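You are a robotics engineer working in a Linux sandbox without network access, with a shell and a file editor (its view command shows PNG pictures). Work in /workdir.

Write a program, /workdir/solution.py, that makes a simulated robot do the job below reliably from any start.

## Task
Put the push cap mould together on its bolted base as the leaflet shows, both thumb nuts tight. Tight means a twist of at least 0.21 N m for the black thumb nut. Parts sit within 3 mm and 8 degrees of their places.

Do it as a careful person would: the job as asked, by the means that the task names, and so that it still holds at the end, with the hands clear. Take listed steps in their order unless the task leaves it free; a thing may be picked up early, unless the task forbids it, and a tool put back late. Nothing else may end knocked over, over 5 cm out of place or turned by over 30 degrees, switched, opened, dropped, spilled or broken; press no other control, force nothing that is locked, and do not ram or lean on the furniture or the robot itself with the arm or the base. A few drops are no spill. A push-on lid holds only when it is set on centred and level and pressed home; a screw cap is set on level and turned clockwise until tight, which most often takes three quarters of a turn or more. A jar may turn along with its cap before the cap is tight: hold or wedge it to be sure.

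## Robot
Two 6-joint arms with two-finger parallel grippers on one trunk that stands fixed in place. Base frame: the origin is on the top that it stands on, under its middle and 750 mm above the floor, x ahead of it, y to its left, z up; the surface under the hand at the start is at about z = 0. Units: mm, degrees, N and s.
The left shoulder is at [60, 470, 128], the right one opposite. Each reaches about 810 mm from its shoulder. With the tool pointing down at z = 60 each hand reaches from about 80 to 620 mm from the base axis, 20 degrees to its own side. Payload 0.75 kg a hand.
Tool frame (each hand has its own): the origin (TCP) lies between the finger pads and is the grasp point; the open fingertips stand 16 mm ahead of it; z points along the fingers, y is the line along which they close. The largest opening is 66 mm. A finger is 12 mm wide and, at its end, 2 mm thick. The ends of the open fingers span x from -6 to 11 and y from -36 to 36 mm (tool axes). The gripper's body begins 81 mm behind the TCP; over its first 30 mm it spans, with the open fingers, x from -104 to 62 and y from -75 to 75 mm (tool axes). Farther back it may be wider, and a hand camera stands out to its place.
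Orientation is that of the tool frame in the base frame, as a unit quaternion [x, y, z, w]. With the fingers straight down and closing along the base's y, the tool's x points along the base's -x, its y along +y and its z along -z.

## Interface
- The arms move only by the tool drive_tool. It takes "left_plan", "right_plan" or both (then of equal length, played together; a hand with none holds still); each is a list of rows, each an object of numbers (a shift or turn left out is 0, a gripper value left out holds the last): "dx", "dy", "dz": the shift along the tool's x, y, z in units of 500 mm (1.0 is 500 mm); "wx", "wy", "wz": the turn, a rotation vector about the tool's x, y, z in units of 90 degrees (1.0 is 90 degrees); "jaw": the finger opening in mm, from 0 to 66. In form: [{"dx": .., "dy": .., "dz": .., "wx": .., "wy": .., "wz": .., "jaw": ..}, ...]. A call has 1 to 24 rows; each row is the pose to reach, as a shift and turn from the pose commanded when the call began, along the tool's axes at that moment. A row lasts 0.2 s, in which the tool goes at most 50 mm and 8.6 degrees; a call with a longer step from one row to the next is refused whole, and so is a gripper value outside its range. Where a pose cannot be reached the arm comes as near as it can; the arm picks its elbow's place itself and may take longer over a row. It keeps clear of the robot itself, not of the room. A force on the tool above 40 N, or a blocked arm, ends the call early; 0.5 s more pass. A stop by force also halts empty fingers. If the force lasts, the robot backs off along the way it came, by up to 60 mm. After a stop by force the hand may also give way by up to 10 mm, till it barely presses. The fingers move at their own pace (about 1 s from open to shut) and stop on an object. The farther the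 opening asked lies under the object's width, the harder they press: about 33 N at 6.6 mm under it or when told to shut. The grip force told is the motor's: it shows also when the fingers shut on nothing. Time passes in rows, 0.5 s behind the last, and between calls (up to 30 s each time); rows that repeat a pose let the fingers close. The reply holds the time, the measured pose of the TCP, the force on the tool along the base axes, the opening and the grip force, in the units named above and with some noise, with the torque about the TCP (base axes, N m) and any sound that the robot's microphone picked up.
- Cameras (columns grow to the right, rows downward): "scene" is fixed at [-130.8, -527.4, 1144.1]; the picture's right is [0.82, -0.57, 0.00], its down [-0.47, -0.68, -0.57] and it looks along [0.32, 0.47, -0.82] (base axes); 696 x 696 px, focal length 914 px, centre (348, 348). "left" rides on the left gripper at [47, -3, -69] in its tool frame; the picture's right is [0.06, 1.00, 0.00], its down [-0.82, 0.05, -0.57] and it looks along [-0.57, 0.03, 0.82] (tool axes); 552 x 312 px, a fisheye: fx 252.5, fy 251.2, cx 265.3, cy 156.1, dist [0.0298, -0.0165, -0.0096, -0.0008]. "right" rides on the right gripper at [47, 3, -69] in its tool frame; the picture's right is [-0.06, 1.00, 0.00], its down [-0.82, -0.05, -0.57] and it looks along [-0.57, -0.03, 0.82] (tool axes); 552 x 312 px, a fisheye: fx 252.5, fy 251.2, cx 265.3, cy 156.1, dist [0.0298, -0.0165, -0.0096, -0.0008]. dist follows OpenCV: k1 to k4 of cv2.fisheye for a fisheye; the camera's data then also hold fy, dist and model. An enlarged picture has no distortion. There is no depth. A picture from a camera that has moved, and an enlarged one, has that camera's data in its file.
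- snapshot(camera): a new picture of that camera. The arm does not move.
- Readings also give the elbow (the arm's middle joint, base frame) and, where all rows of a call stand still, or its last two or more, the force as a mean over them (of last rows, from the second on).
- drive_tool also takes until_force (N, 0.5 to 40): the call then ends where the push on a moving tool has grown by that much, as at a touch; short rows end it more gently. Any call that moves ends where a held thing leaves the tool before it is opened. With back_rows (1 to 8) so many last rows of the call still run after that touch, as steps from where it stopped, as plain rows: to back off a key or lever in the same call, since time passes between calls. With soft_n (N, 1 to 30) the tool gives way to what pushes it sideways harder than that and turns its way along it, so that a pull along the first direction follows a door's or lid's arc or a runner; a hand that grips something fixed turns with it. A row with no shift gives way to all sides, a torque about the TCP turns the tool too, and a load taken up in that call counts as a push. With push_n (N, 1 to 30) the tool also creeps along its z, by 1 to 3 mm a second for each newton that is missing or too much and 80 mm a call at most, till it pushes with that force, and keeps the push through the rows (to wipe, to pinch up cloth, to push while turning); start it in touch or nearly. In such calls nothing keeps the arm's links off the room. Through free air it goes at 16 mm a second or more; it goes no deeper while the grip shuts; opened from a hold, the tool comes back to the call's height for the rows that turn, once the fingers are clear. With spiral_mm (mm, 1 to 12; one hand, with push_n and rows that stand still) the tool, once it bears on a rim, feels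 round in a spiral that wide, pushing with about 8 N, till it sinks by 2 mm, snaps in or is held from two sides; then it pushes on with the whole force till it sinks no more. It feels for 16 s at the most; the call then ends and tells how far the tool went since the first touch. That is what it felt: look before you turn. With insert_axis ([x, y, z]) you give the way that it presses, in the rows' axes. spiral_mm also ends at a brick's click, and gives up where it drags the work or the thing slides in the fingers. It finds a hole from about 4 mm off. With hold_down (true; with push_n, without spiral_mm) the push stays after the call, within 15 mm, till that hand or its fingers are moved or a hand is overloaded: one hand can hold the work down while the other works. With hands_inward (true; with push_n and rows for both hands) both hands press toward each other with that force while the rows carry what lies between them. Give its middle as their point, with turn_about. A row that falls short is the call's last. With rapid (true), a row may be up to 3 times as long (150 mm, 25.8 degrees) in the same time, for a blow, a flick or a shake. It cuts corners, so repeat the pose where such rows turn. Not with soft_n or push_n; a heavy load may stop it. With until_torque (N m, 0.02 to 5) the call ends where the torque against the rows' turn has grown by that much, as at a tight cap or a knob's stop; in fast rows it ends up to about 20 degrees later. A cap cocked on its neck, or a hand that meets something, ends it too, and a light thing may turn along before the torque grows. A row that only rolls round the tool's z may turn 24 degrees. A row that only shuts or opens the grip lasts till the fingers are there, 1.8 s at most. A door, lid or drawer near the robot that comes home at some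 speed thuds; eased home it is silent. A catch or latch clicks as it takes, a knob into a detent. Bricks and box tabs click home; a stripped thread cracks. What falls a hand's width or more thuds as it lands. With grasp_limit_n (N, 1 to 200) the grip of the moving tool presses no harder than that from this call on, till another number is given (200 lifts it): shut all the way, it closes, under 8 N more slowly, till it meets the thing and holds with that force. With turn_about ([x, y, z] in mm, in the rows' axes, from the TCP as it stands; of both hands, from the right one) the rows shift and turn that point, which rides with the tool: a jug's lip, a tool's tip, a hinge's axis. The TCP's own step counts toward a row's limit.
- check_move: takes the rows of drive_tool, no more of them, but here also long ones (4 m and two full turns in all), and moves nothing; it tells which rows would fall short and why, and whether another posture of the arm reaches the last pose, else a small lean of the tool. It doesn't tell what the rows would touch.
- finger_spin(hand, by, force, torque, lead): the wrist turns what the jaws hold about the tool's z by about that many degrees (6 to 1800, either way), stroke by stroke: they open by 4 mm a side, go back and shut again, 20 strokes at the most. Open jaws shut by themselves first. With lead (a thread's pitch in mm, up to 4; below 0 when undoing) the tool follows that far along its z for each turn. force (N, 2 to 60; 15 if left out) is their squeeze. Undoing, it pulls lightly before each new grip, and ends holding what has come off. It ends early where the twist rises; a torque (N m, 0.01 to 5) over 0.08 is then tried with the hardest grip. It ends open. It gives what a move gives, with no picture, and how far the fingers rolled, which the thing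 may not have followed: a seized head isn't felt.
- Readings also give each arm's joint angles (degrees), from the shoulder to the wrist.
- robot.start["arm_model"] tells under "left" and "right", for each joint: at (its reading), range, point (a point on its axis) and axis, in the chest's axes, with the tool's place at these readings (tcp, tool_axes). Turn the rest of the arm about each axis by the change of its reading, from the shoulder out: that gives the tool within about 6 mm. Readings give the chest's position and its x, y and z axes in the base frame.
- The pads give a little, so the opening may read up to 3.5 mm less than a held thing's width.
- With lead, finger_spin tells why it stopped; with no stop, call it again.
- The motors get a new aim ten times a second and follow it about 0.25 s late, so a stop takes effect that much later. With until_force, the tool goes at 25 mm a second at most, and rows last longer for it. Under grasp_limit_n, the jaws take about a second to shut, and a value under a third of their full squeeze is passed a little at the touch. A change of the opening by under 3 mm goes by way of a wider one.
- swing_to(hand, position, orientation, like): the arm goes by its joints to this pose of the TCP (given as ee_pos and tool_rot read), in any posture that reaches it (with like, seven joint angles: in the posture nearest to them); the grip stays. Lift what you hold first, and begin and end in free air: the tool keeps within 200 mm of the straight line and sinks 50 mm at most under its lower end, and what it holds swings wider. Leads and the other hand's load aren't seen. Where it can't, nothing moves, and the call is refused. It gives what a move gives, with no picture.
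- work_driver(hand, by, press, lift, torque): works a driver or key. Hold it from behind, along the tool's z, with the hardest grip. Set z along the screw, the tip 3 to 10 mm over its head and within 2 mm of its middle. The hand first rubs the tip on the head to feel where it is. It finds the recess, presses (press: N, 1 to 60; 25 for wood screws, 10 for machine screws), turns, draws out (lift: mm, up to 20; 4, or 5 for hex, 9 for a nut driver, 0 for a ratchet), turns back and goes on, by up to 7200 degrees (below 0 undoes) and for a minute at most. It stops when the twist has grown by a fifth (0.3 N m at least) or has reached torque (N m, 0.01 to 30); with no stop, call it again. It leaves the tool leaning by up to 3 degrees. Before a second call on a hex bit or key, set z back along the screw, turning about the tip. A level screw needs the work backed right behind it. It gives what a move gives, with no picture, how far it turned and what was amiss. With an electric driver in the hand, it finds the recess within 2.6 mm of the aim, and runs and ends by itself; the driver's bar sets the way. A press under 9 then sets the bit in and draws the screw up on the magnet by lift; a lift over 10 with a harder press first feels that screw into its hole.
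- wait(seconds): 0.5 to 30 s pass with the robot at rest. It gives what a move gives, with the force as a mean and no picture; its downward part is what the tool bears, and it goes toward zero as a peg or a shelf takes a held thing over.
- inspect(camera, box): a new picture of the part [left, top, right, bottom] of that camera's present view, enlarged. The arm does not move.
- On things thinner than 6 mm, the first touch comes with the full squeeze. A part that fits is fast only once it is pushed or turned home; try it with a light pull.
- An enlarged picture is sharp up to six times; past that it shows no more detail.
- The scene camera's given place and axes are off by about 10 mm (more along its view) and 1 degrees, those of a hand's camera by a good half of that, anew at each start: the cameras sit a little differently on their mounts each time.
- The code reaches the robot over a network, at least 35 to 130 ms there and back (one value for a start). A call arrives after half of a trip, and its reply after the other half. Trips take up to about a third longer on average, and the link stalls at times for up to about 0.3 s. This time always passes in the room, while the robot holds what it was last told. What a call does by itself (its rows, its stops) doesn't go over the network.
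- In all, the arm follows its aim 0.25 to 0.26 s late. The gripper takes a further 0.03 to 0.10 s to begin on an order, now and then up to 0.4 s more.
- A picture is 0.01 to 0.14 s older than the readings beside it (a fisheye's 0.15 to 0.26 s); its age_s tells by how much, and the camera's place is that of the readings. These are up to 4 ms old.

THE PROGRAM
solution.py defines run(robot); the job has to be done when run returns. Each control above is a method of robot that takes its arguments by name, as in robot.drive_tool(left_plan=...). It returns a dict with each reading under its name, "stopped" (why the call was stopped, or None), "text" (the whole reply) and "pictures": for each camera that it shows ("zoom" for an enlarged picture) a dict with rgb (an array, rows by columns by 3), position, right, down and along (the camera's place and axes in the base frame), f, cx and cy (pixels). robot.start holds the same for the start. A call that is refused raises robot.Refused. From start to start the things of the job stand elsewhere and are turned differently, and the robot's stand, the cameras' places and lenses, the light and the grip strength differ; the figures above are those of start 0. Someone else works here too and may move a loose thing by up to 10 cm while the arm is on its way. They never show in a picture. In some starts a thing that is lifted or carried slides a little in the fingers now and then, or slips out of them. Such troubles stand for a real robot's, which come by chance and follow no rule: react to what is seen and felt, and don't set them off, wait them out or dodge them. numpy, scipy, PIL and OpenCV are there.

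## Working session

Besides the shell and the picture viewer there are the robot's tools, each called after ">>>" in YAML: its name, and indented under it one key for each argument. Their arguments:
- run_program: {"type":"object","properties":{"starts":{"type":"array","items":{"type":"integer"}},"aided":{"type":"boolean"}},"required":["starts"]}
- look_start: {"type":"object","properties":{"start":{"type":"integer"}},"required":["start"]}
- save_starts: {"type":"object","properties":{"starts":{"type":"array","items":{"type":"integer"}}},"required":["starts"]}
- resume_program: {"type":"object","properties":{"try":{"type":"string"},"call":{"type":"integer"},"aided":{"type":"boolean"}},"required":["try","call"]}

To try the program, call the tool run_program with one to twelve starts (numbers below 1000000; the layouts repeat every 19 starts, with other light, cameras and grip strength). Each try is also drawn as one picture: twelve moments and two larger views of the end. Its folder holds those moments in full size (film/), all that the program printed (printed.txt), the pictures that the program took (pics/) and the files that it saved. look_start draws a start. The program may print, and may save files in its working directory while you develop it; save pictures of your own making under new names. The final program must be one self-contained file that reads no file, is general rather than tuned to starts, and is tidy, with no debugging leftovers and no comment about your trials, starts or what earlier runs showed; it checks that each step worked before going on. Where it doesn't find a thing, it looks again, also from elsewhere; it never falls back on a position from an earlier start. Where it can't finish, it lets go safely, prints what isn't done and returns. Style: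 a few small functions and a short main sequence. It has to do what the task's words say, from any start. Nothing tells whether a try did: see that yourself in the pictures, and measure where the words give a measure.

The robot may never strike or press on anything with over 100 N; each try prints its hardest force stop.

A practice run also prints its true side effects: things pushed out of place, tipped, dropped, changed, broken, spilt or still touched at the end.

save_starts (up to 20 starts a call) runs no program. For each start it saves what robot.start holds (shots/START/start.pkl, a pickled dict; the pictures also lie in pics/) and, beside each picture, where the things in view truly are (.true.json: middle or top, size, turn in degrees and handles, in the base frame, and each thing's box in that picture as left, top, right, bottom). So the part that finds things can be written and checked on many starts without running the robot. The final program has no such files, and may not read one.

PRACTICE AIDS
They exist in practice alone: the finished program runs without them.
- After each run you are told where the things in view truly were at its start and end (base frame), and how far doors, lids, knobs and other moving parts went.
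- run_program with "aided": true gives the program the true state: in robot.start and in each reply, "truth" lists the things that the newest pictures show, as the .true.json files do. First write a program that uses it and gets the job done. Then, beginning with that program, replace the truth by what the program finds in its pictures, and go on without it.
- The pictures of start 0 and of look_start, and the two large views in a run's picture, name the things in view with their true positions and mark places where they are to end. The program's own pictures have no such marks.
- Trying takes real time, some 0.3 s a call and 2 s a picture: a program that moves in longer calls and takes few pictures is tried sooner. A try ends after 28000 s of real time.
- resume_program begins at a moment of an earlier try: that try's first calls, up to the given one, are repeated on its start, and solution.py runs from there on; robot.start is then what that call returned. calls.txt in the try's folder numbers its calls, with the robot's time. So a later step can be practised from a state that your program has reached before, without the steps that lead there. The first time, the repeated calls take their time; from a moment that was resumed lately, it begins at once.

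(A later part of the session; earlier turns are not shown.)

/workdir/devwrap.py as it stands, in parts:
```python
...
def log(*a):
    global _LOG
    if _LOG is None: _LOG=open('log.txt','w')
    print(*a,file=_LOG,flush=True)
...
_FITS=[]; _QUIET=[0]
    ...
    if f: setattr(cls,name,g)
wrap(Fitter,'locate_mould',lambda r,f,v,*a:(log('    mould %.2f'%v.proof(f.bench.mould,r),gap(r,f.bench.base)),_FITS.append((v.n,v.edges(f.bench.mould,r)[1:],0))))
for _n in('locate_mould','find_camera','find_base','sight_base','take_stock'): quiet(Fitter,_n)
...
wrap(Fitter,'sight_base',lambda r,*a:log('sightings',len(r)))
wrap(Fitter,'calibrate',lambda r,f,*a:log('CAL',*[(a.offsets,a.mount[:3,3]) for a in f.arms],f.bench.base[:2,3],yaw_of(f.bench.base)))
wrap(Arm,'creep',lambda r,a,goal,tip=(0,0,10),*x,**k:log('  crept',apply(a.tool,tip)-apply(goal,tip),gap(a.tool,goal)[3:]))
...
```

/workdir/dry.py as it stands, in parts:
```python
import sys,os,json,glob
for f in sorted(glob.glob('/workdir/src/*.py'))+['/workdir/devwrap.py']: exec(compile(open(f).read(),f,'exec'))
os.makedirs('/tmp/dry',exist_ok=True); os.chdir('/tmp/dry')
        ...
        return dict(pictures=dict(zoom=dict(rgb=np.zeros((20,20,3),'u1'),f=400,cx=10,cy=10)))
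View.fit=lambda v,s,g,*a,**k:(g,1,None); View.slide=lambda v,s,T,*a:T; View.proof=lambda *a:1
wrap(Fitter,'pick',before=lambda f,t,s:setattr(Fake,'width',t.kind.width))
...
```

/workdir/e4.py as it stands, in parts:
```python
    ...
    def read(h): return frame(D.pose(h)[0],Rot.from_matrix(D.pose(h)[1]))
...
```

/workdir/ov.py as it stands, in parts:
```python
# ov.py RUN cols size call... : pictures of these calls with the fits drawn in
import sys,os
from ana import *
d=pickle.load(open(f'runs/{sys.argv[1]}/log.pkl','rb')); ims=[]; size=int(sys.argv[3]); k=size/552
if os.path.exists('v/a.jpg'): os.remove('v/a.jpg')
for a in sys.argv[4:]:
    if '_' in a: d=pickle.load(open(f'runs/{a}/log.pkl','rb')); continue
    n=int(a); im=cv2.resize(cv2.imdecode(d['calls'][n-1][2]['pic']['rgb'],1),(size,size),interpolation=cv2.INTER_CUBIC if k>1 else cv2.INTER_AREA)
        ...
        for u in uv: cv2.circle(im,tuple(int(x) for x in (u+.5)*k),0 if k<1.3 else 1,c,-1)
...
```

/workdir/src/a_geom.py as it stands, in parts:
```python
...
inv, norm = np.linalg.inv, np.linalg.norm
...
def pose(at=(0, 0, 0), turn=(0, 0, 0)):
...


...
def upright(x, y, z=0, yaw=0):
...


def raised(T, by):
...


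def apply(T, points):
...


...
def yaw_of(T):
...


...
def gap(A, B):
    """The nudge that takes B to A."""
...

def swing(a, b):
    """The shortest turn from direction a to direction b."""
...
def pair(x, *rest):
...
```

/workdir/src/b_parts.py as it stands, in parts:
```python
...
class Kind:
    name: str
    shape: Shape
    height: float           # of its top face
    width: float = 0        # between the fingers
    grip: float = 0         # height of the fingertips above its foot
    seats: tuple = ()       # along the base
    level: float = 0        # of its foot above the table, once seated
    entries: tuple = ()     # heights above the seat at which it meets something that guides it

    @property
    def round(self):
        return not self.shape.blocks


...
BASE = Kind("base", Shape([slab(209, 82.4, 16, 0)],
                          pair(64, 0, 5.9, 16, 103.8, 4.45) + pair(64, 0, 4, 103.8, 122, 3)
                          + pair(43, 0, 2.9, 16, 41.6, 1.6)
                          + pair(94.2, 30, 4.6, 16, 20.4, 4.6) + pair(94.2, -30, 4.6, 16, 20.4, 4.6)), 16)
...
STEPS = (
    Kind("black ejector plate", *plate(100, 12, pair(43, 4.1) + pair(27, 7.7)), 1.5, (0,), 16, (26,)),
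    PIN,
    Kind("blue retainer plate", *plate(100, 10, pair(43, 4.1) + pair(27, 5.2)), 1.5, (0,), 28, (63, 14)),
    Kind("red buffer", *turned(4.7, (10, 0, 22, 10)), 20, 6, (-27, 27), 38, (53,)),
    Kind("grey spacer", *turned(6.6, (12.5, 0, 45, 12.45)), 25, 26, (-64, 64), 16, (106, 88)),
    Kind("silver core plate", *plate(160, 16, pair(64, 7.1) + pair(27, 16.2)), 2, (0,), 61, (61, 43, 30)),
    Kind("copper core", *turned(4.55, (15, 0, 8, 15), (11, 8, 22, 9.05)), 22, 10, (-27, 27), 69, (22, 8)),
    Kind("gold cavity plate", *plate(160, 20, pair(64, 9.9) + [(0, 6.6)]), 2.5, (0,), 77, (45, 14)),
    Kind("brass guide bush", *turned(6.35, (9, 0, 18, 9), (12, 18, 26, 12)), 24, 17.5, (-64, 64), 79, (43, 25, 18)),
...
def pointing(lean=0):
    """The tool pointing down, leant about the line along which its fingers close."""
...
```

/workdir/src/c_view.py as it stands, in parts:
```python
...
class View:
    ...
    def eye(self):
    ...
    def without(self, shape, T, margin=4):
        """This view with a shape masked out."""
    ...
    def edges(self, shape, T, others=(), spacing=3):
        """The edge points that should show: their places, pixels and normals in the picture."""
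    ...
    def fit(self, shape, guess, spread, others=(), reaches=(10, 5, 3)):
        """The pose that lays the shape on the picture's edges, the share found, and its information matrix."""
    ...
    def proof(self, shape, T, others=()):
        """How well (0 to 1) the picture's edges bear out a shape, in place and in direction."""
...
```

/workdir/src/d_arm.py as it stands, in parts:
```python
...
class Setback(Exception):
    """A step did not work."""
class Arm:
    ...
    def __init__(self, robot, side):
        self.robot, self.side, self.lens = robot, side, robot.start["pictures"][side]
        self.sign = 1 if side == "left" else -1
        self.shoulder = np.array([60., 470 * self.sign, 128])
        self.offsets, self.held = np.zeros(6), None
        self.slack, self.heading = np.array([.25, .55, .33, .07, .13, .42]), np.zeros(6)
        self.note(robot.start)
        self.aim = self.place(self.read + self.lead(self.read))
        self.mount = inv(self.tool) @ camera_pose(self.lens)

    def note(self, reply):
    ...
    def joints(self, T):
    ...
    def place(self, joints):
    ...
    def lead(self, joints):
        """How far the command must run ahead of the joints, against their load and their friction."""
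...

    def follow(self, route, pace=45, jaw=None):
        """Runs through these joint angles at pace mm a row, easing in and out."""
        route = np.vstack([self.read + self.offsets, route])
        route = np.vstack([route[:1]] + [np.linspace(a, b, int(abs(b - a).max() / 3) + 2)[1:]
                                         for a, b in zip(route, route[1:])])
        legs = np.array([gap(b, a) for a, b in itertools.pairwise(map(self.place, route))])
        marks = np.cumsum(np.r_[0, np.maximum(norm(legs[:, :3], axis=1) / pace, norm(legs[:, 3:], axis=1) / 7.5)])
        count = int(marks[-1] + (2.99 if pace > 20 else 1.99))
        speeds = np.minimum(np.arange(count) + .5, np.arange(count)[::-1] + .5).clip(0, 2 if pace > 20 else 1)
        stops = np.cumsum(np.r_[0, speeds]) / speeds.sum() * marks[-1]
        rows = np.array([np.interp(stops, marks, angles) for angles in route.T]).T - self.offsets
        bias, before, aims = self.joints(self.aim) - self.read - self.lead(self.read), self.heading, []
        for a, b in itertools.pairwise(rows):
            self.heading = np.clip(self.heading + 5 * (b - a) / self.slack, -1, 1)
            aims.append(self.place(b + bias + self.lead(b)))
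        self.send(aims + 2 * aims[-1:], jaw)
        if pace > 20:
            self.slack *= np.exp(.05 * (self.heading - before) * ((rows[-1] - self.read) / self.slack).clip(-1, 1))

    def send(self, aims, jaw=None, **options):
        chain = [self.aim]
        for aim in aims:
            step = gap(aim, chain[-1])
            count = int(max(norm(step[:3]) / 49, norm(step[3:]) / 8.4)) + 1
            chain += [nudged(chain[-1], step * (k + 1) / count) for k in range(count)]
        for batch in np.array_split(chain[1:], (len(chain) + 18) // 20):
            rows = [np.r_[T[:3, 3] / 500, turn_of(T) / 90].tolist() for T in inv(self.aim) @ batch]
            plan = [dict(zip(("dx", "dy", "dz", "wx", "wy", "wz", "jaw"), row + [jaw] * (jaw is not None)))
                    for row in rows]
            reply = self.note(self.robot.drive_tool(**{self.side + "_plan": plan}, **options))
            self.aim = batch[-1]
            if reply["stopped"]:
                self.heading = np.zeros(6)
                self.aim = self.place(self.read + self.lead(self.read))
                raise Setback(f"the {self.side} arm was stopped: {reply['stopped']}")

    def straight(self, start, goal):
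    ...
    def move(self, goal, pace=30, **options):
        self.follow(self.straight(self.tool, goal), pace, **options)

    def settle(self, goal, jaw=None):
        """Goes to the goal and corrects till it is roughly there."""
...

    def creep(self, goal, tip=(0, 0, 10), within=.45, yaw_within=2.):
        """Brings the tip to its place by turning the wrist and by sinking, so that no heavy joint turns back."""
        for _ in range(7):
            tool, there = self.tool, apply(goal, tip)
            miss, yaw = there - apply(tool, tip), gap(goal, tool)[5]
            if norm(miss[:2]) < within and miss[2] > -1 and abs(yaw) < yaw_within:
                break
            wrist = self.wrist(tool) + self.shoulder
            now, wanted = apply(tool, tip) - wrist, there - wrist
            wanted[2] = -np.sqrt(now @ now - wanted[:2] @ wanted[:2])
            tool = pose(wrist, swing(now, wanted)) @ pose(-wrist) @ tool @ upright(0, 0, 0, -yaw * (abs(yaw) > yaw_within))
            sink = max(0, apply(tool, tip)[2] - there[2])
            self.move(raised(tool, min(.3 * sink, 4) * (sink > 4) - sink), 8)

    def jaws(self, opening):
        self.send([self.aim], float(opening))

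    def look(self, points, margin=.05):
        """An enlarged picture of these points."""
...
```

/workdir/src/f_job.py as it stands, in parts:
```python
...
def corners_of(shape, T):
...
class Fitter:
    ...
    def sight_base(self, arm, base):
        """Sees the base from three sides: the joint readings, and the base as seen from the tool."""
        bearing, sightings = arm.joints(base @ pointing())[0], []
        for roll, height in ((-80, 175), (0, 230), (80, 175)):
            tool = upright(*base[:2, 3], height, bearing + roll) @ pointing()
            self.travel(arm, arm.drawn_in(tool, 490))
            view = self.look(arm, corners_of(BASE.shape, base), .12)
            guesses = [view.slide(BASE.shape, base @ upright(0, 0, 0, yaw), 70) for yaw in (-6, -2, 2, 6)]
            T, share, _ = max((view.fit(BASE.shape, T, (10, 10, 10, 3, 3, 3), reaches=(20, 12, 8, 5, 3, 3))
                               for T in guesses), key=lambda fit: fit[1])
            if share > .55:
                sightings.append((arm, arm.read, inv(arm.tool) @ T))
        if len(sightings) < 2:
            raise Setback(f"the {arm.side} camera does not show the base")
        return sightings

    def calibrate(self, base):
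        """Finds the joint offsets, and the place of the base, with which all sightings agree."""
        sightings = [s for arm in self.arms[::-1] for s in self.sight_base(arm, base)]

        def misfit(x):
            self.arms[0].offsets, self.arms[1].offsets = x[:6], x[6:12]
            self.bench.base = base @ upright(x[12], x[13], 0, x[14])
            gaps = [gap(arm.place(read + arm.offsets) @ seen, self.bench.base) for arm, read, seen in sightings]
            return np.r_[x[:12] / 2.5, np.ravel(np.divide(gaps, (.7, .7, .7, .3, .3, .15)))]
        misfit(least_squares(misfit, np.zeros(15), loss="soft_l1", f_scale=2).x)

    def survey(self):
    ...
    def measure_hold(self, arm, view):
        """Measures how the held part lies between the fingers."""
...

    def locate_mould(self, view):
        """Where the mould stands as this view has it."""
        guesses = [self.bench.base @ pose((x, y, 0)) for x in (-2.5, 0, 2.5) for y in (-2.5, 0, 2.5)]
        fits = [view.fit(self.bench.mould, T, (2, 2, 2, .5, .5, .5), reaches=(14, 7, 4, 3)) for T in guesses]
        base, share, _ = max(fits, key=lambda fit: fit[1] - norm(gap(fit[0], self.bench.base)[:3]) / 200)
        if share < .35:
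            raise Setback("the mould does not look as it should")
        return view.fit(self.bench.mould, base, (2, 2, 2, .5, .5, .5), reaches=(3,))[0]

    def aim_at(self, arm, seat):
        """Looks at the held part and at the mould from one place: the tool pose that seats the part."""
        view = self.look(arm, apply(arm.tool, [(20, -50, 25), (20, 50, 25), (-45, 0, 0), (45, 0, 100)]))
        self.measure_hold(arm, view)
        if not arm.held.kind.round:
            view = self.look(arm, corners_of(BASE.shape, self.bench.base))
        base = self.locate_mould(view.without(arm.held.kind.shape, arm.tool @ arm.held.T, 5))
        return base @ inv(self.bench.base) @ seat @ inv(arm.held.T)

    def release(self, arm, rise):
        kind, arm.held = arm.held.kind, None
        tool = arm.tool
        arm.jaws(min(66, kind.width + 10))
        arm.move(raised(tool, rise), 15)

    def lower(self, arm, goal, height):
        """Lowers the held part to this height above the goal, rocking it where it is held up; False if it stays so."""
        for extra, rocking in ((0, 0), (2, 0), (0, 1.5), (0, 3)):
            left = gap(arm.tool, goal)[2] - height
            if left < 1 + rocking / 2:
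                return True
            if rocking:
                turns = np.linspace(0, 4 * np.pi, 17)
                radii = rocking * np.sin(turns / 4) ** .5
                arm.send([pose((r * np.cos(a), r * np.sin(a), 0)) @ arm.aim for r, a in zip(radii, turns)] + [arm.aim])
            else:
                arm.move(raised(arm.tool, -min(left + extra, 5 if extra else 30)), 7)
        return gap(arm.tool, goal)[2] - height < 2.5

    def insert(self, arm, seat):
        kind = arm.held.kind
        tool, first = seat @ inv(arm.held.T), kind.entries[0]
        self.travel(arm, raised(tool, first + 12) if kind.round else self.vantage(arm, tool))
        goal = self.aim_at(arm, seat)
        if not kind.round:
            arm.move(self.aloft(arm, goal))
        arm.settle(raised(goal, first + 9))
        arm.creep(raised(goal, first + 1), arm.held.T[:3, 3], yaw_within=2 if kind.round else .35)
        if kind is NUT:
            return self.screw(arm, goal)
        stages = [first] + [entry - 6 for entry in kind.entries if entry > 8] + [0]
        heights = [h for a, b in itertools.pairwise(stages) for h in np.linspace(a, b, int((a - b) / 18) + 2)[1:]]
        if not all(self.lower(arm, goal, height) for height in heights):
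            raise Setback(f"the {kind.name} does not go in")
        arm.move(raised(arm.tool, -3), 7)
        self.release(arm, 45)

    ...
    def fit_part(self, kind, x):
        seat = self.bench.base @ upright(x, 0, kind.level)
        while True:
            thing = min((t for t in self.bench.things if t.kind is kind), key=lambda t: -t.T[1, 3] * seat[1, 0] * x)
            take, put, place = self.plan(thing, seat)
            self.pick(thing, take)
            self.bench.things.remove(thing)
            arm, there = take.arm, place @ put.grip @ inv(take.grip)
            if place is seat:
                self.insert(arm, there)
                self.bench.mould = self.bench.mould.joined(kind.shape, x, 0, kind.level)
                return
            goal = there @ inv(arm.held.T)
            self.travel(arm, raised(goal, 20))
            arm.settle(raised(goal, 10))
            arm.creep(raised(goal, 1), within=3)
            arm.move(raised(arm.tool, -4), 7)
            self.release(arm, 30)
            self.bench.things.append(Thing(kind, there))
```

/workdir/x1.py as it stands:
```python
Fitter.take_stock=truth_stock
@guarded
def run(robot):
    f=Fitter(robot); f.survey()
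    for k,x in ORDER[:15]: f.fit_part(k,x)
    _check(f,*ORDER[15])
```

>>> run_program:
  starts: [7,2]
  aided: true

```text
start 7: the program ran to its end; ended at 118 s after 69 calls; force stops 0; side effects: mo ejector is still touched; picture: runs/015_start7/film.png
truly, at the start (base frame, mm): black ejector plate middle [151.0, 218.0, 6.0], turned 154.0 degrees; blue retainer plate middle [219.0, 382.0, 5.0], turned -148.0 degrees; silver core plate middle [439.0, 265.0, 8.0], turned 90.0 degrees; gold cavity plate middle [464.0, 11.0, 10.0], turned -82.0 degrees; ejector pin middle [480.0, -150.0, 39.0], turned -90.0 degrees; red buffer middle [470.0, 380.0, 11.0], turned 30.0 degrees; grey spacer middle [192.0, 41.0, 22.0], turned -179.0 degrees; copper core middle [222.0, -21.0, 11.0], turned 93.0 degrees; brass guide bush middle [207.0, -101.0, 13.0], turned -93.0 degrees; ejector pin middle [480.0, -200.0, 39.0], turned -90.0 degrees; red buffer middle [545.0, 313.0, 11.0], turned 21.0 degrees; grey spacer middle [458.0, -357.0, 22.0], turned 25.0 degrees; copper core middle [325.0, -168.0, 11.0], turned 91.0 degrees; brass guide bush middle [341.0, -271.0, 13.0], turned -56.0 degrees; steel sprue bush middle [394.0, -201.0, 16.0], turned 39.0 degrees; black thumb nut middle [368.0, 96.0, 8.0], turned -88.0 degrees
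truly, at the end (base frame, mm): black ejector plate middle [306.0, 54.0, 48.0], turned 90.0 degrees; blue retainer plate middle [219.0, 382.0, 5.0], turned -148.0 degrees; silver core plate middle [439.0, 265.0, 8.0], turned 90.0 degrees; gold cavity plate middle [464.0, 11.0, 10.0], turned -82.0 degrees; ejector pin middle [480.0, -150.0, 39.0], turned -90.0 degrees; red buffer middle [470.0, 380.0, 11.0], turned 30.0 degrees; grey spacer middle [192.0, 41.0, 22.0], turned -179.0 degrees; copper core middle [222.0, -21.0, 11.0], turned 93.0 degrees; brass guide bush middle [207.0, -101.0, 13.0], turned -93.0 degrees; ejector pin middle [480.0, -200.0, 39.0], turned -90.0 degrees; red buffer middle [545.0, 313.0, 11.0], turned 21.0 degrees; grey spacer middle [458.0, -357.0, 22.0], turned 25.0 degrees; copper core middle [325.0, -168.0, 11.0], turned 91.0 degrees; brass guide bush middle [341.0, -271.0, 13.0], turned -56.0 degrees; steel sprue bush middle [394.0, -201.0, 16.0], turned 39.0 degrees; black thumb nut middle [368.0, 96.0, 8.0], turned -88.0 degrees
ERR Setback('the black ejector plate does not go in')

start 2: the program ran to its end; ended at 251 s after 152 calls; force stops 0; side effects: mo ejector is still touched; mo retainer is still touched; picture: runs/015_start2/film.png
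truly, at the start (base frame, mm): black ejector plate middle [183.0, 226.0, 6.0], turned -176.0 degrees; blue retainer plate middle [423.0, 188.0, 5.0], turned 44.0 degrees; silver core plate middle [397.0, 437.0, 8.0], turned -166.0 degrees; gold cavity plate middle [480.0, 5.0, 10.0], turned -86.0 degrees; ejector pin middle [480.0, -150.0, 39.0], turned -90.0 degrees; red buffer middle [391.0, 338.0, 11.0], turned 66.0 degrees; grey spacer middle [112.0, -185.0, 22.0], turned 52.0 degrees; copper core middle [428.0, -234.0, 11.0], turned 88.0 degrees; brass guide bush middle [178.0, -33.0, 13.0], turned -137.0 degrees; ejector pin middle [480.0, -200.0, 39.0], turned -90.0 degrees; red buffer middle [300.0, 358.0, 11.0], turned -62.0 degrees; grey spacer middle [226.0, 35.0, 22.0], turned 131.0 degrees; copper core middle [279.0, -132.0, 11.0], turned -136.0 degrees; brass guide bush middle [510.0, -117.0, 13.0], turned 77.0 degrees; steel sprue bush middle [545.0, -252.0, 16.0], turned -16.0 degrees; black thumb nut middle [414.0, 41.0, 8.0], turned -5.0 degrees
truly, at the end (base frame, mm): black ejector plate middle [305.0, 50.0, 22.0], turned 90.0 degrees; blue retainer plate middle [305.0, 50.0, 33.0], turned -90.0 degrees; silver core plate middle [397.0, 437.0, 8.0], turned -166.0 degrees; gold cavity plate middle [480.0, 5.0, 10.0], turned -86.0 degrees; ejector pin middle [305.0, 77.0, 57.0], turned -60.0 degrees; red buffer middle [391.0, 338.0, 11.0], turned 66.0 degrees; grey spacer middle [112.0, -185.0, 22.0], turned 52.0 degrees; copper core middle [428.0, -234.0, 11.0], turned 88.0 degrees; brass guide bush middle [178.0, -33.0, 13.0], turned -137.0 degrees; ejector pin middle [306.0, 23.0, 57.0], turned -46.0 degrees; red buffer middle [300.0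, 358.0, 11.0], turned -62.0 degrees; grey spacer middle [226.0, 35.0, 22.0], turned 131.0 degrees; copper core middle [279.0, -132.0, 11.0], turned -136.0 degrees; brass guide bush middle [510.0, -117.0, 13.0], turned 77.0 degrees; steel sprue bush middle [545.0, -252.0, 16.0], turned -16.0 degrees; black thumb nut middle [414.0, 41.0, 8.0], turned -5.0 degrees
ERR Setback('the blue retainer plate does not go in')
```

```bash
cd /workdir && for s in 7 2; do grep -E "CAL|PART|END|Setback" runs/015_start$s/log.txt | cut -c1-230; done
```

```text
CAL (array([-0.89,  0.36, -0.89,  1.51, -0.52,  0.28]), array([ 39.02,  -0.06, -60.66])) (array([-1.  , -0.37,  0.07,  1.07,  0.27, -0.08]), array([ 47.69,   3.24, -63.62])) [306.21  49.23] 92.27972283400291
PART black ejector plate 0 call 49 real 68 cpu 6 [0.34 0.53 0.35 0.05 0.12 0.3 ] [0.32 0.59 0.41 0.05 0.1  0.32]
    raise Setback(f"the {kind.name} does not go in")
<run_path>.Setback: the black ejector plate does not go in
END real 92 cpu 7
CAL (array([ 1.14, -0.81,  0.42, -2.15,  1.31, -1.8 ]), array([ 55.36, -11.06, -69.07])) (array([ 0.03, -0.12, -0.39,  0.96, -0.12,  2.12]), array([ 44.5 ,   3.09, -66.16])) [302.35  52.1 ] 90.50333991188735
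PART black ejector plate 0 call 49 real 66 cpu 6 [0.21 0.49 0.32 0.04 0.1  0.29] [0.27 0.54 0.38 0.04 0.09 0.28]
PART ejector pin -27 call 75 real 95 cpu 7 [0.21 0.54 0.32 0.04 0.1  0.29] [0.27 0.54 0.38 0.04 0.09 0.28]
PART ejector pin 27 call 102 real 122 cpu 8 [0.2  0.54 0.35 0.04 0.1  0.33] [0.22 0.58 0.39 0.04 0.07 0.28]
PART blue retainer plate 0 call 123 real 144 cpu 8 [0.2  0.54 0.35 0.04 0.1  0.33] [0.21 0.68 0.34 0.04 0.07 0.25]
    raise Setback(f"the {kind.name} does not go in")
<run_path>.Setback: the blue retainer plate does not go in
END real 188 cpu 9
```

```bash
cd /workdir && sed -n '/PART/,$p' runs/015_start7/log.txt | cut -c1-170 | head -32;  sed -n '/PART/,$p' runs/015_start2/log.txt | grep -v "^  File\|^    [ ~a-eg-ln-z]" | sed 's/ F \[.*//' | cut -c1-150; python3 ov.py 015_start7 3 500 57 58 015_start2 59 
```

```text
PART black ejector plate 0 call 49 real 68 cpu 6 [0.34 0.53 0.35 0.05 0.12 0.3 ] [0.32 0.59 0.41 0.05 0.1  0.32]
PLAN black ejector plate [151. 218.   0.] left c0.5 lean-0 left c0.5 lean-0 [306.  49.  16.]
  #50 t84 l p45 [160.2 212.   88.6] err [-1.6 -0.7 -0.4  0.1  0.4 -0.2] F [0.7, -1.0, 5.0] o 66.2
  #51 look f528 | black ejecto [151.0, 218.0, 6.0] y154.0 t0
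    fit 0.69 [154.7 215.9   1.7] d [-0.12 -0.83  0.88 -0.3  -0.53  1.88]
  #52 t86 l p15 [166.6 212.   34.1] err [ 1.2  0.9 -1.7 -0.1 -0.1  0.2] F [1.9, -1.4, 3.7] o 66.2
  #53 t87 l p8 [165.9 211.6  24. ] err [ 0.4  0.5  0.7  0.1 -0.3  0.1] F [0.4, -1.4, 3.2] o 66.2
  #54 t89 l p8 [165.7 211.   20.8] err [ 0.2 -0.1  0.1 -0.1  0.  -0. ] F [-0.4, -1.5, 4.2] o 66.2
  #55 t90 l p8 [165.7 210.6  19. ] err [ 0.3 -0.5 -0.3  0.1 -0.1 -0. ] F [0.0, -1.6, 3.6] o 66.2
  crept [ 0.28 -0.53 -0.3 ] [-0.32  0.09  0.29]
  #56 jaws 0 -> 55.7 32.1 [165.5 210.4  18.9]
  #57 t93 l p12 [162.7 216.3  45.7] err [-2.7  5.2 -3.6  0.9  0.5 -0.3] F [0.8, 0.2, -11.9] o 55.7
  #58 t97 l p45 [179.7  66.4 155.2] err [-0.   0.2  0.1  0.1 -0.1  0.4] F [-3.8, 12.3, -7.8] o 55.7
  #59 look f427 | black ejecto [178.0, 79.0, 142.0] y91.0 t1
    fit 0.78 [ 2.3 -0.  10.1] d [-0.74 -0.03  0.09 -0.88  0.8  -0.05]
  #60 look f372 | black ejecto [178.0, 79.0, 142.0] y91.0 t1
    mould 0.77 [ 0.78  5.04  2.15  0.27 -0.39  0.05]
  #61 t100 l p30 [307.6  42.7 157. ] err [ 0.2  0.1  1.5 -0.1 -0.  -0.3] F [-9.9, 15.1, -9.2] o 55.7
  #62 t102 l p15 [308.9  42.   71. ] err [ 1.5 -0.7  0.7 -0.2 -0.2  0.1] F [1.6, -1.1, -1.0] o 55.7
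  #63 t104 l p15 [306.4  42.5  69.6] err [-1.  -0.2 -0.7  0.   0.   0.1] F [-0.3, 2.2, -2.0] o 55.7
  #64 t105 l p8 [307.6  41.5  65.2] err [ 0.3 -1.1  0.7 -0.2 -0.1 -0. ] F [0.8, -0.5, -0.9] o 55.7
  #65 t107 l p8 [307.   42.4  62.1] err [-0.3 -0.2 -0.2 -0.3 -0.1 -0. ] F [-0.2, 1.8, -1.4] o 55.7
  crept [-0.31 -0.29 -0.28] [-0.15 -0.29  0.06]
  #66 t108 l p7 [307.4  42.1  60.6] err [ 0.4 -0.3  5.3 -0.1 -0.1 -0. ] F [3.6, -4.5, 8.0] o 55.7
  #67 t109 l p7 [307.7  41.2  60.5] err [ 0.3 -0.9  4.9 -0.3 -0.2  0.2] F [0.1, 0.8, 10.7] o 55.7
  lower 20.0 False [ 0.46 -1.9   4.97] [-0.64 -0.78  0.2 ]
Traceback (most recent call last):
  File "solution.py", line 1039, in run
    try: main(P)
         ~~~~^^^
  File "solution.py", line 1049, in run
    for k,x in ORDER[:15]: f.fit_part(k,x)
PART black ejector plate 0 call 49 real 66 cpu 6 [0.21 0.49 0.32 0.04 0.1  0.29] [0.27 0.54 0.38 0.04 0.09 0.28]
PLAN black ejector plate [183. 226.   0.] left c0.7 lean-0 left c0.5 lean-0 [302.  52.  16.]
  #50 t82 l p45 [195.7 226.6  88.8] err [ 0.7 -0.2 -0.2 -0.4 -0.1  0.2]
  #51 look f557 | black ejecto [183.0, 226.0, 6.0] y-176.0 t0
    fit 0.71 [178.8 228.4   0.2] d [ 1.12 -0.02  1.31  0.08  0.3   0.64]
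  #52 t84 l p15 [191.6 229.1  33.8] err [ 0.7 -0.3 -0.4  0.4  0.1  0.1]
  #53 t85 l p8 [190.5 229.8  23.2] err [-0.4  0.4  1.6 -0.3 -0.1  0.1]
  #54 t87 l p8 [190.7 229.4  18.5] err [-0.2  0.  -0.9  0.1  0.1 -0.1]
  crept [-0.19  0.02  0.81] [0.16 0.12 0.13]
  #55 jaws 0 -> 55.8 20.7 [190.2 229.9  17.6]
  #56 t90 l p12 [188.5 232.1  43.4] err [-2.4  2.7 -4.2  0.4  0.4 -0.3]
  #57 t94 l p45 [178.3  75.7 158.1] err [ 0.6  1.3  2.7 -0.1 -0.1  0.5]
  #58 look f496 | black ejecto [181.0, 84.0, 147.0] y91.0 t1
    fit 0.75 [1.8 0.  9.8] d [-1.19  0.01 -0.19  0.56  0.   -0.16]
  #59 look f421 | black ejecto [181.0, 84.0, 147.0] y91.0 t1
    mould 0.73 [ 0.83  1.97 -0.36  0.41 -0.46  0.19]
  #60 t97 l p30 [304.1  44.2 157.5] err [ 1.2  0.6  1.8 -0.3  0.2 -0.2]
  #61 t100 l p15 [301.6  41.8  67.9] err [-1.3 -1.9  0.1  0.  -0.3 -0.1]
  #62 t101 l p15 [302.4  44.2  66.2] err [-0.5  0.5 -1.6  0.3  0.1 -0.1]
  #63 t102 l p8 [303.1  43.1  62. ] err [ 0.2 -0.6  0.3 -0.1  0.2  0. ]
  #64 t104 l p8 [303.4  43.   60.4] err [ 0.4 -0.6  0.6 -0.3 -0.2  0. ]
  #65 t105 l p8 [303.2  43.6  59.3] err [ 0.2 -0.1 -0.5 -0.1 -0.  -0. ]
  crept [ 0.22 -0.11 -0.55] [-0.06  0.08 -0.03]
  #66 t106 l p7 [303.4  42.7  55.1] err [ 0.3 -0.9  2.3 -0.1 -0.1  0. ]
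  #67 t108 l p7 [303.6  42.9  50.4] err [ 0.2  0.2 -0.4 -0.2 -0.1  0. ]
  lower 20.0 True [ 0.69 -0.92 -2.51] [-0.38 -0.1   0.02]
  #68 t109 l p7 [303.7  42.9  43.9] err [0.2 0.1 1.1 0.2 0.1 0. ]
  #69 t111 l p7 [303.9  42.9  41.1] err [ 0.1 -0.   0.3  0.  -0.   0. ]
  lower 10.0 True [ 0.94 -0.78 -1.73] [-0.12 -0.04  0.06]
  #70 t112 l p7 [303.8  42.9  35.2] err [-0.  -0.   2.4 -0.1 -0.1  0. ]
  #71 t114 l p7 [303.9  42.9  35. ] err [ 0.1 -0.   4.2 -0.  -0.   0. ]
  lower 0.0 True [ 1.08 -0.87  1.8 ] [-0.44 -0.22  0.1 ]
  #73 t119 l p7 [304.   42.9  34.4] err [ 0.  -0.   2.7  0.  -0.   0.2]
  #74 jaws 66 -> 66.0 0.0 [308.8  43.2  34.8]
  #75 t122 l p15 [299.   43.4  70.4] err [-5.   0.5 -9.   0.6  0.6 -0.4]
PART ejector pin -27 call 75 real 95 cpu 7 [0.21 0.54 0.32 0.04 0.1  0.29] [0.27 0.54 0.38 0.04 0.09 0.28]
PLAN ejector pin [ 480. -200.    4.] right c0.2 lean-12 right c1.0 lean-12 [303.  25.  22.]
  #76 t126 l p45 [310.  448.9 271.4] err [ 0.9  0.7  1.4  0.1  0.3 -0.4]
  #77 t129 r p45 [ 468.3 -202.8  131.5] err [-0.8  3.5  1.   0.2 -0.2  0.1]
  #78 look f939 | ejector pin [480.0, -200.0, 39.0] y-90.0 t0
    fit 0.70 [ 481.1 -196.     5.6] d [-1.2  -1.62 -0.19 -0.04 -0.12  0.  ]
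  #79 t131 r p15 [ 481.3 -196.9   96.8] err [-0.2 -1.3 -1.7  0.   0.4 -0.1]
  #80 t133 r p15 [ 482.6 -195.2   98.5] err [ 1.1  0.4  0.   0.1 -0.2  0. ]
  #81 t135 r p8 [ 480.6 -194.2   76.1] err [-0.9  1.4  2.2 -0.2 -0.1 -0.2]
  #82 t136 r p8 [ 480.1 -194.3   71.3] err [-1.4  1.2 -0.5  0.4  0.2  0.1]
  #83 t137 r p8 [ 481.6 -197.1   68.6] err [ 0.2 -1.6 -1.3 -0.3  0.1  0.2]
  #84 t139 r p8 [ 482.4 -196.4   68.1] err [ 0.9 -0.9 -0.6 -0.4 -0.3 -0.1]
  #85 t140 r p8 [ 479.4 -194.2   66.6] err [-2.   1.3 -1.4  0.3  0.5  0.6]
  #86 t141 r p8 [ 481.4 -195.3   66.8] err [-0.   0.2 -0.1 -0.1  0.1 -0.1]
  crept [-0.05  0.2  -3.11] [-0.71 -0.31  0.43]
  #87 jaws 0 -> 7.0 20.8 [ 481.5 -195.4   66.7]
  #88 t144 r p12 [ 483.1 -198.    99.5] err [ 1.6 -2.4 -0.4 -0.3 -0.4 -0.3]
  #89 t148 r p45 [300.3  28.  105.9] err [-2.3  2.2  4.8  0.7 -0.   0.2]
  #90 look f453 | ejector pin [302.0, 25.0, 78.0] y-45.0 t1
    fit 0.66 [ 2.1 -0.1 11. ] d [-0.82 -0.07  0.96 -0.22 -0.14  0.05]
    mould 0.56 [ 1.25  0.92  1.35  0.09 -0.39 -0.14]
  #91 t150 r p15 [305.2  24.   99.1] err [ 2.2 -1.7 -1.1 -0.3  0.3 -0.1]
  #92 t151 r p15 [303.2  25.7  99.3] err [ 0.1 -0.  -0.9 -0.1  0.2  0. ]
  #93 t152 r p8 [303.3  25.8  95. ] err [ 0.1  0.   0.7  0.2 -0.2 -0.2]
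  #94 t154 r p8 [301.9  25.2  90.8] err [-1.1 -0.4 -1.4 -0.4  0.1  0.2]
  #95 t155 r p8 [302.5  25.5  90.6] err [-0.3 -0.3 -0.4 -0.2  0.1  0. ]
  #96 t156 r p8 [303.2  27.2  90.6] err [ 0.4  1.3 -0.1  0.4 -0.   0. ]
  #97 t158 r p8 [303.   26.   89.6] err [ 0.1  0.1 -0.7 -0.  -0.1  0.1]
  crept [ 0.25  0.09 -2.6 ] [-0.22 -0.24  0.11]
  #98 t159 r p7 [303.2  26.6  88.6] err [ 0.2  0.6  3.4  0.2 -0.1 -0. ]
  #99 t160 r p7 [303.2  26.7  84.5] err [-0.1  0.   0.9  0.2 -0.  -0.1]
  lower 0.0 True [ 0.53  1.15 -0.69] [ 0.18 -0.36 -0.  ]
  #100 t162 r p7 [303.4  27.2  84.2] err [ 0.2  0.5  2.7  0.1 -0.1 -0. ]
  #101 jaws 18 -> 17.9 0.1 [302.4  26.8  81.1]
  #102 t165 r p15 [303.6  26.9 127. ] err [ 0.2 -0.2 -2.2 -0.3  0.   0.2]
PART ejector pin 27 call 102 real 122 cpu 8 [0.2  0.54 0.35 0.04 0.1  0.33] [0.22 0.58 0.39 0.04 0.07 0.28]
PLAN ejector pin [ 480. -150.    4.] right c1.3 lean-28 right c0.9 lean-28 [302.  79.  22.]
  #103 t168 r p45 [ 452.5 -167.7  127. ] err [ 0.5 -1.5  2.   0.3 -0.  -0.4]
  #104 look f816 | ejector pin [480.0, -150.0, 39.0] y-90.0 t0
    fit 0.72 [ 481.5 -146.4    5.3] d [ 0.55 -0.38 -0.56 -0.08 -0.13  0.01]
  #105 t170 r p15 [ 479.1 -147.8   96.2] err [-0.1 -0.2 -2.5 -0.5  0.4 -0.2]
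  #106 t171 r p15 [ 479.3 -147.6   98.4] err [ 0.2  0.  -0.4  0.1 -0.3  0.3]
  #107 t173 r p8 [ 480.3 -147.    76.7] err [ 1.2  0.6  2.5  0.2  0.1 -0.1]
  #108 t175 r p8 [ 478.4 -148.5   70.9] err [-0.8 -0.9 -1.   0.4 -0.1 -0.2]
  #109 t176 r p8 [ 477.7 -149.3   68.7] err [-1.4 -1.6 -1.4 -0.6  0.5 -0.1]
  #110 t177 r p8 [ 480.6 -147.6   69.1] err [ 1.4  0.  -0.8  0.1 -0.3  0.1]
  #111 t179 r p8 [ 479.2 -146.7   68.3] err [-0.   1.  -0.1 -0.  -0.1  0.4]
  #112 t180 r p8 [ 478.3 -147.7   67.6] err [-0.9 -0.  -0.3  0.1  0.3 -0.1]
  crept [-0.95 -0.02 -2.5 ] [0.49 0.22 0.36]
  #113 jaws 0 -> 6.8 20.5 [ 478.5 -148.2   67.5]
  #114 t183 r p12 [ 479.2 -148.   100.8] err [ 0.1 -0.5  0.6  0.2 -0.2  0.3]
  #115 t187 r p45 [297.   75.7 105. ] err [-3.6 -0.4  2.7  0.2 -0.1 -0.2]
  #116 look f453 | ejector pin [300.0, 76.0, 76.0] y-61.0 t1
    fit 0.76 [ 1.  -0.  11.4] d [-0.83 -0.01  0.74  0.09 -0.48 -0.05]
    mould 0.70 [ 2.43  1.4   0.5  -0.08 -0.38 -0.1 ]
  #117 t188 r p15 [303.2  77.7  99.7] err [ 1.3  0.9 -0.3 -0.3 -0.  -0. ]
  #118 t190 r p8 [302.8  76.5  94. ] err [ 0.7 -0.8 -0.2  0.2 -0.  -0.1]
  #119 t191 r p8 [302.5  77.   91.6] err [ 0.2 -0.  -0.4 -0.   0.1 -0.1]
  crept [ 0.08 -0.04 -0.41] [-0.16  0.45 -0.11]
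  #120 t192 r p7 [303.   77.8  85.7] err [ 0.5  0.8  0.7 -0.  -0.   0.1]
  lower 0.0 True [0.66 0.78 0.69] [-0.18  0.4   0.03]
  #121 t194 r p7 [303.3  78.6  84.9] err [ 0.3  0.8  2.2  0.2 -0.1 -0. ]
  #122 jaws 18 -> 17.8 0.1 [303.2  78.8  81.5]
  #123 t197 r p15 [301.9  77.1 130.4] err [-1.4 -1.5  0.4 -0.2  0.1  0.4]
PART blue retainer plate 0 call 123 real 144 cpu 8 [0.2  0.54 0.35 0.04 0.1  0.33] [0.21 0.68 0.34 0.04 0.07 0.25]
PLAN blue retainer plate [423. 188.   0.] left c0.8 lean-0 left c0.5 lean-0 [302.  52.  28.]
  #124 t201 r p45 [ 311.2 -448.6  272.2] err [ 2.2 -0.4  2.2 -0.1 -0.6 -0.1]
  #125 t204 l p45 [431.6 195.1  90.1] err [-0.  -1.3  3.1 -0.2 -0.3  0.2]
  #126 look f566 | blue retaine [423.0, 188.0, 5.0] y44.0 t0
    fit 0.64 [420.2 190.8   1.7] d [ 0.24 -0.18  1.33 -0.19 -0.23  0.34]
  #127 t206 l p15 [429.1 198.2  33.3] err [ 0.5 -1.1 -0.4  0.1 -0.3 -0.1]
  #128 t208 l p8 [428.5 199.7  22.5] err [-0.1  0.4 -0.7 -0.3 -0.2  0.1]
  #129 t209 l p8 [428.5 200.   19.5] err [-0.1  0.7  0.4  0.2  0.2  0. ]
  crept [-0.17  0.69  0.37] [ 0.14 -0.16 -0.03]
  #130 jaws 0 -> 55.5 21.1 [427.9 200.4  19.4]
  #131 t213 l p12 [429.1 199.1  46.3] err [ 0.5 -0.2 -2.9 -0.   0.5 -0.4]
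  #133 t219 l p45 [178.3  75.9 154.2] err [-0.1  2.4 -1.5 -0.2 -0.4  0.2]
  #134 look f496 | blue retaine [181.0, 86.0, 143.0] y-90.0 t1
    fit 0.57 [2.  0.3 9.2] d [-1.04  0.32 -0.81  0.02  0.37 -0.35]
  #135 look f412 | blue retaine [181.0, 86.0, 143.0] y-90.0 t1
    mould 0.56 [ 2.72  1.72 -2.69  0.32 -0.24  0.05]
  #136 t222 l p30 [304.8  42.5 157.9] err [ 0.2  0.1  2.6 -0.3  0.2 -0. ]
  #137 t223 l p15 [305.5  42.1 114.5] err [ 0.9 -0.3  0.4 -0.   0.   0.2]
  #138 t225 l p8 [304.1  41.7 108.4] err [-0.7 -0.7 -0.2 -0.1 -0.2  0. ]
  #139 t226 l p8 [304.2  42.6 105.2] err [-0.5  0.2 -0.9  0.4  0.2  0. ]
  #140 t227 l p8 [304.1  42.6 104.9] err [-0.6  0.3 -0.3  0.1  0.2  0. ]
  #141 t229 l p8 [306.   42.1 103.3] err [ 1.3 -0.1 -1.7  0.1 -0.3 -0.1]
  #142 t230 l p8 [305.   42.  102.9] err [ 0.3 -0.2 -0.4 -0.  -0.2  0.1]
  crept [ 0.35 -0.23 -3.15] [ 0.55 -0.21  0.26]
  #143 t232 l p7 [304.5  41.6 101.2] err [-0.5 -0.4  2.  -0.2 -0.  -0.1]
  #144 t233 l p7 [304.5  41.6  97.7] err [-0.1 -0.   0.5  0.  -0.   0. ]
  lower 57.0 True [-0.18 -0.7  -1.38] [ 0.39 -0.22  0.21]
  #145 t235 l p7 [304.4  41.7  82.5] err [-0.1  0.1 -0.3  0.  -0.  -0.1]
  lower 40.7 True [-0.24 -0.55 -0.22] [ 0.4  -0.24  0.14]
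  #146 t236 l p7 [304.6  41.7  68.3] err [ 0.2  0.   1.9 -0.1  0.1  0.1]
  #147 t238 l p7 [304.1  41.2  63.9] err [-0.5 -0.5 -0.6  0.  -0.   0.2]
  lower 24.3 True [-0.62 -1.05 -2.56] [ 0.34 -0.18  0.41]
  #148 t239 l p7 [303.8  40.5  50.2] err [-0.2 -0.7  0.   0.  -0.  -0.1]
  lower 8.0 True [-0.85 -1.79  0.11] [ 0.36 -0.2   0.32]
  #149 t241 l p7 [304.2  40.3  45.8] err [ 0.4 -0.2  3.6 -0.1 -0.1  0. ]
  #150 t242 l p7 [304.1  40.4  45.8] err [-0.1  0.1  5.  -0.2 -0.1  0. ]
  lower 0.0 False [-0.5  -2.06  3.52] [-0.13 -0.21  0.44]
Traceback (most recent call last):
<run_path>.Setback: the blue retainer plate does not go in

END real 188 cpu 9Traceback (most recent call last):
  File "/workdir/ov.py", line 8, in <module>
    n=int(a); im=cv2.resize(cv2.imdecode(d['calls'][n-1][2]['pic']['rgb'],1),(size,size),interpolation=cv2.INTER_CUBIC if k>1 else cv2.INTER_AREA)
                                         ~~~~~~~~~~~~~~~~~~^^^^^^^
KeyError: 'pic'
```

```bash
cd /workdir && python3 - <<'E'
s=open('src/d_arm.py').read()
s=s.replace("""        self.slack, self.heading = np.array([.25, .55, .33, .07, .13, .42]), np.zeros(6)
        self.note(robot.start)
        self.aim = self.place(self.read + self.lead(self.read))
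""","""        self.slack = np.array([.25, .55, .35, .03, .05, .27])
        self.note(robot.start)
        self.restart()
""")
s=s.replace('''    @property
    def tool(self):''','''    def restart(self):
        self.heading, self.wish = np.zeros(6), self.read
        self.aim = self.place(self.read + self.lead(self.read))

    @property
    def meant(self):
        """Where the tool would be if nothing held it back."""
        return self.place(self.wish + self.offsets)

    @property
    def tool(self):''')
s=s.replace("""                self.heading = np.zeros(6)
                self.aim = self.place(self.read + self.lead(self.read))
""","""                self.restart()
""")
s=s.replace("def follow(self, route, pace=45, jaw=None):","def follow(self, route, pace=45, jaw=None, free=True):").replace('easing in and out."""','easing in and out. Free: it touches nothing."""')
s=s.replace("route = np.vstack([self.read + self.offsets, route])","route = np.vstack([self.wish + self.offsets, route])")
s=s.replace("self.joints(self.aim) - self.read - self.lead(self.read), self.heading","self.joints(self.aim) - self.wish - self.lead(self.wish), self.heading")
s=s.replace("""        if pace > 20:
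            self.slack""","""        self.wish = self.read if free else rows[-1]
        if pace > 20:
            self.slack""")
s=s.replace("self.follow(self.straight(self.tool, goal), pace, **options)\n","""self.follow(self.straight(self.meant, goal), pace, **options)

    def press(self, depth):
        \"\"\"Aims this far below where the tool is.\"\"\"
        self.move(raised(self.meant, gap(self.tool, self.meant)[2] - depth), 7, free=False)

    def rock(self, radius):
        turns = np.linspace(0, 4 * np.pi, 17)
        radii = radius * abs(np.sin(turns / 4)) ** .5
        self.send([upright(r * np.cos(a), r * np.sin(a)) @ self.aim for r, a in zip(radii, turns)] + [self.aim])
""")
s=s.replace("within=.45, yaw_within=2.","within=.6, yaw_within=2.").replace("for _ in range(7):\n            tool, there","for _ in range(5):\n            tool, there").replace("miss[2] > -1 and","miss[2] > -1.2 and")
s=s.replace("""            tool = pose(wrist, swing(now, wanted)) @ pose(-wrist) @ tool @ upright(0, 0, 0, -yaw * (abs(yaw) > yaw_within))
""","""            roll = upright(0, 0, 0, -yaw * (abs(yaw) > yaw_within))
            tool = pose(wrist, .8 * swing(now, wanted)) @ pose(-wrist) @ tool @ roll
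""")
s=s.replace("min(.3 * sink, 4) * (sink > 4) - sink","min(.35 * sink, 4) - sink")
s=s.replace('''    def jaws(self, opening):''','''    def correct(self, seen, true, information):
        """Changes the joint offsets so that a fixed thing is seen where it truly is."""
        J = 100 * np.array([gap(self.place(self.read + self.offsets + d) @ inv(self.tool) @ seen, seen)
                            for d in np.eye(6) / 100]).T
        weight = information @ inv(np.eye(6) + np.diag([.1, .1, .1, .15, .15, .1]) ** 2 @ information)
        self.offsets = self.offsets + np.linalg.solve(J.T @ weight @ J + np.eye(6) / .4 ** 2,
                                                      J.T @ weight @ gap(true, seen))

    def jaws(self, opening):''')
open('src/d_arm.py','w').write(s)

s=open('src/b_parts.py').read()
s=s.replace("pair(27, 7.7)), 1.5,","pair(27, 7.7)), 2.5,").replace("pair(27, 5.2)), 1.5,","pair(27, 5.2)), 1.8,").replace("pair(27, 16.2)), 2,","pair(27, 16.2)), 2.5,").replace("[(0, 6.6)]), 2.5,","[(0, 6.6)]), 3,")
open('src/b_parts.py','w').write(s)

s=open('src/f_job.py').read()
s=s.replace("Sees the base from three sides","Sees the base from four sides")
s=s.replace("""        for roll, height in ((-80, 175), (0, 230), (80, 175)):
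            tool = upright(*base[:2, 3], height, bearing + roll) @ pointing()
""","""        for x, y, height, roll in ((-120, 0, 175, -80), (0, -110, 215, 0), (0, 110, 215, 0), (0, 0, 175, 80)):
            tool = upright(*base[:2, 3], 0, bearing) @ upright(x, y, height, roll) @ pointing()
""")
s=s.replace("if len(sightings) < 2:","if len(sightings) < 3:")
a=s.index('    def locate_mould('); b=s.index('    def insert(')
s=s[:a]+'''    def locate_mould(self, view):
        """Where the mould stands as this view has it, and how surely."""
        guesses = [self.bench.base @ pose((x, y, 0)) for x in (-2.5, 0, 2.5) for y in (-2.5, 0, 2.5)]
        fits = [view.fit(self.bench.mould, T, (2, 2, 2, .5, .5, .5), reaches=(14, 7, 4, 3)) for T in guesses]
        base, share, _ = max(fits, key=lambda fit: fit[1] - norm(gap(fit[0], self.bench.base)[:3]) / 200)
        if share < .35:
            raise Setback("the mould does not look as it should")
        return view.fit(self.bench.mould, base, (2, 2, 2, .5, .5, .5), reaches=(3,))[::2]

    def aim_at(self, arm, seat):
        """Looks at the held part and at the mould from one place: the tool pose that seats the part."""
        view = self.look(arm, apply(arm.tool, [(20, -50, 25), (20, 50, 25), (-45, 0, 0), (45, 0, 100)]))
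        self.measure_hold(arm, view)
        if not arm.held.kind.round:
            view = self.look(arm, corners_of(BASE.shape, self.bench.base))
        seen, information = self.locate_mould(view.without(arm.held.kind.shape, arm.tool @ arm.held.T, 5))
        arm.correct(seen, self.bench.base, information)
        return seat @ inv(arm.held.T)

    def release(self, arm, rise):
        kind, arm.held = arm.held.kind, None
        arm.press(1)
        arm.jaws(min(66, kind.width + 10))
        arm.move(raised(arm.meant, rise), 15)
        arm.offsets = arm.usual_offsets

    def lower(self, arm, goal, height):
        """Lowers the held part to this height above the goal, rocking it where it is held up; False if it stays so."""
        def left():
            return gap(arm.tool, goal)[2] - height
        arm.press(left() + 3 * (height == 0))
        for depth, radius in ((7, 0), (8, 1.5), (9, 3)):
            if left() > 1.5 + 1.5 * (height > 0):
                arm.press(depth)
            if left() > 1.5 + 1.5 * (height > 0) and radius:
                arm.rock(radius)
        return left() < 3

'''+s[b:]
s=s.replace("arm.creep(raised(goal, first + 1),","arm.creep(raised(goal, first + 2.5),").replace("arm.settle(raised(goal, first + 9))","arm.settle(raised(goal, first + 10))").replace("raised(tool, first + 12)","raised(tool, first + 16)")
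s=s.replace("""        arm.move(raised(arm.tool, -3), 7)
""","").replace("arm.move(raised(arm.tool, -4), 7)","arm.press(5)")
s=s.replace("""        misfit(least_squares(misfit, np.zeros(15), loss="soft_l1", f_scale=2).x)
""","""        self.residual = misfit(least_squares(misfit, np.zeros(15), loss="soft_l1", f_scale=2).x)
        for arm in self.arms:
            arm.usual_offsets = arm.offsets
""")
s=s.replace("entry - 6 for entry","entry - 7 for entry")
open('src/f_job.py','w').write(s)
s=open('devwrap.py').read()
s=s.replace("v.proof(f.bench.mould,r),gap(r,f.bench.base)),_FITS.append((v.n,v.edges(f.bench.mould,r)[1:],0))))","v.proof(f.bench.mould,r[0]),gap(r[0],f.bench.base)),_FITS.append((v.n,v.edges(f.bench.mould,r[0])[1:],0))))\nwrap(Arm,'correct',lambda r,a,*x:log('    doff',a.offsets-a.usual_offsets))")
s=s.replace("f.bench.base[:2,3],yaw_of(f.bench.base)))","f.bench.base[:2,3],yaw_of(f.bench.base),'rms',np.sqrt((getattr(f,'residual',np.zeros(18))[12:].reshape(-1,6)**2).mean(0))*(.7,.7,.7,.3,.3,.15)))")
open('devwrap.py','w').write(s)
E
sed -i 's/View.fit=lambda v,s,g,\*a,\*\*k:(g,1,None)/View.fit=lambda v,s,g,*a,**k:(g,1,np.eye(6))/' dry.py; python3 dry.py 2 && ./build.sh x1.py
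cat > lg.sh <<'E'
#!/bin/sh
# lg.sh RUN : short log
grep -E "CAL|PLAN|END|Setback|SETBACK|mould|crept|lower 0|False|TEXT|jaws 0" runs/$1/log.txt | sed 's/  */ /g;s/array//g' | cut -c1-${2:-200}
E
chmod +x lg.sh
```

```text
S 2 pla l0 0.7/0.6 ; pin r-12 0.2/1.4 ; pin r-28 1.3/0.9 ; pla l0 0.8/0.6 ; buf l0 0.0/0.1 ; buf l12 0.2/0.2 ; spa r0 0.0/0.3 ; spa l0 0.0/0.0 ; pla l0 0.0/0.1 ; cor r-12 0.2/0.2 ; cor r-20 0.6/0.7 ; pla l-20 1.7/0.7 ; bus r-12 0.2/0.2 ; bus l0 0.0/0.0 ; bus r-12 0.2/0.7 ; nut l0 0.1/0.7 ; calls 385 t 616 cpu 8
ok 1079
```

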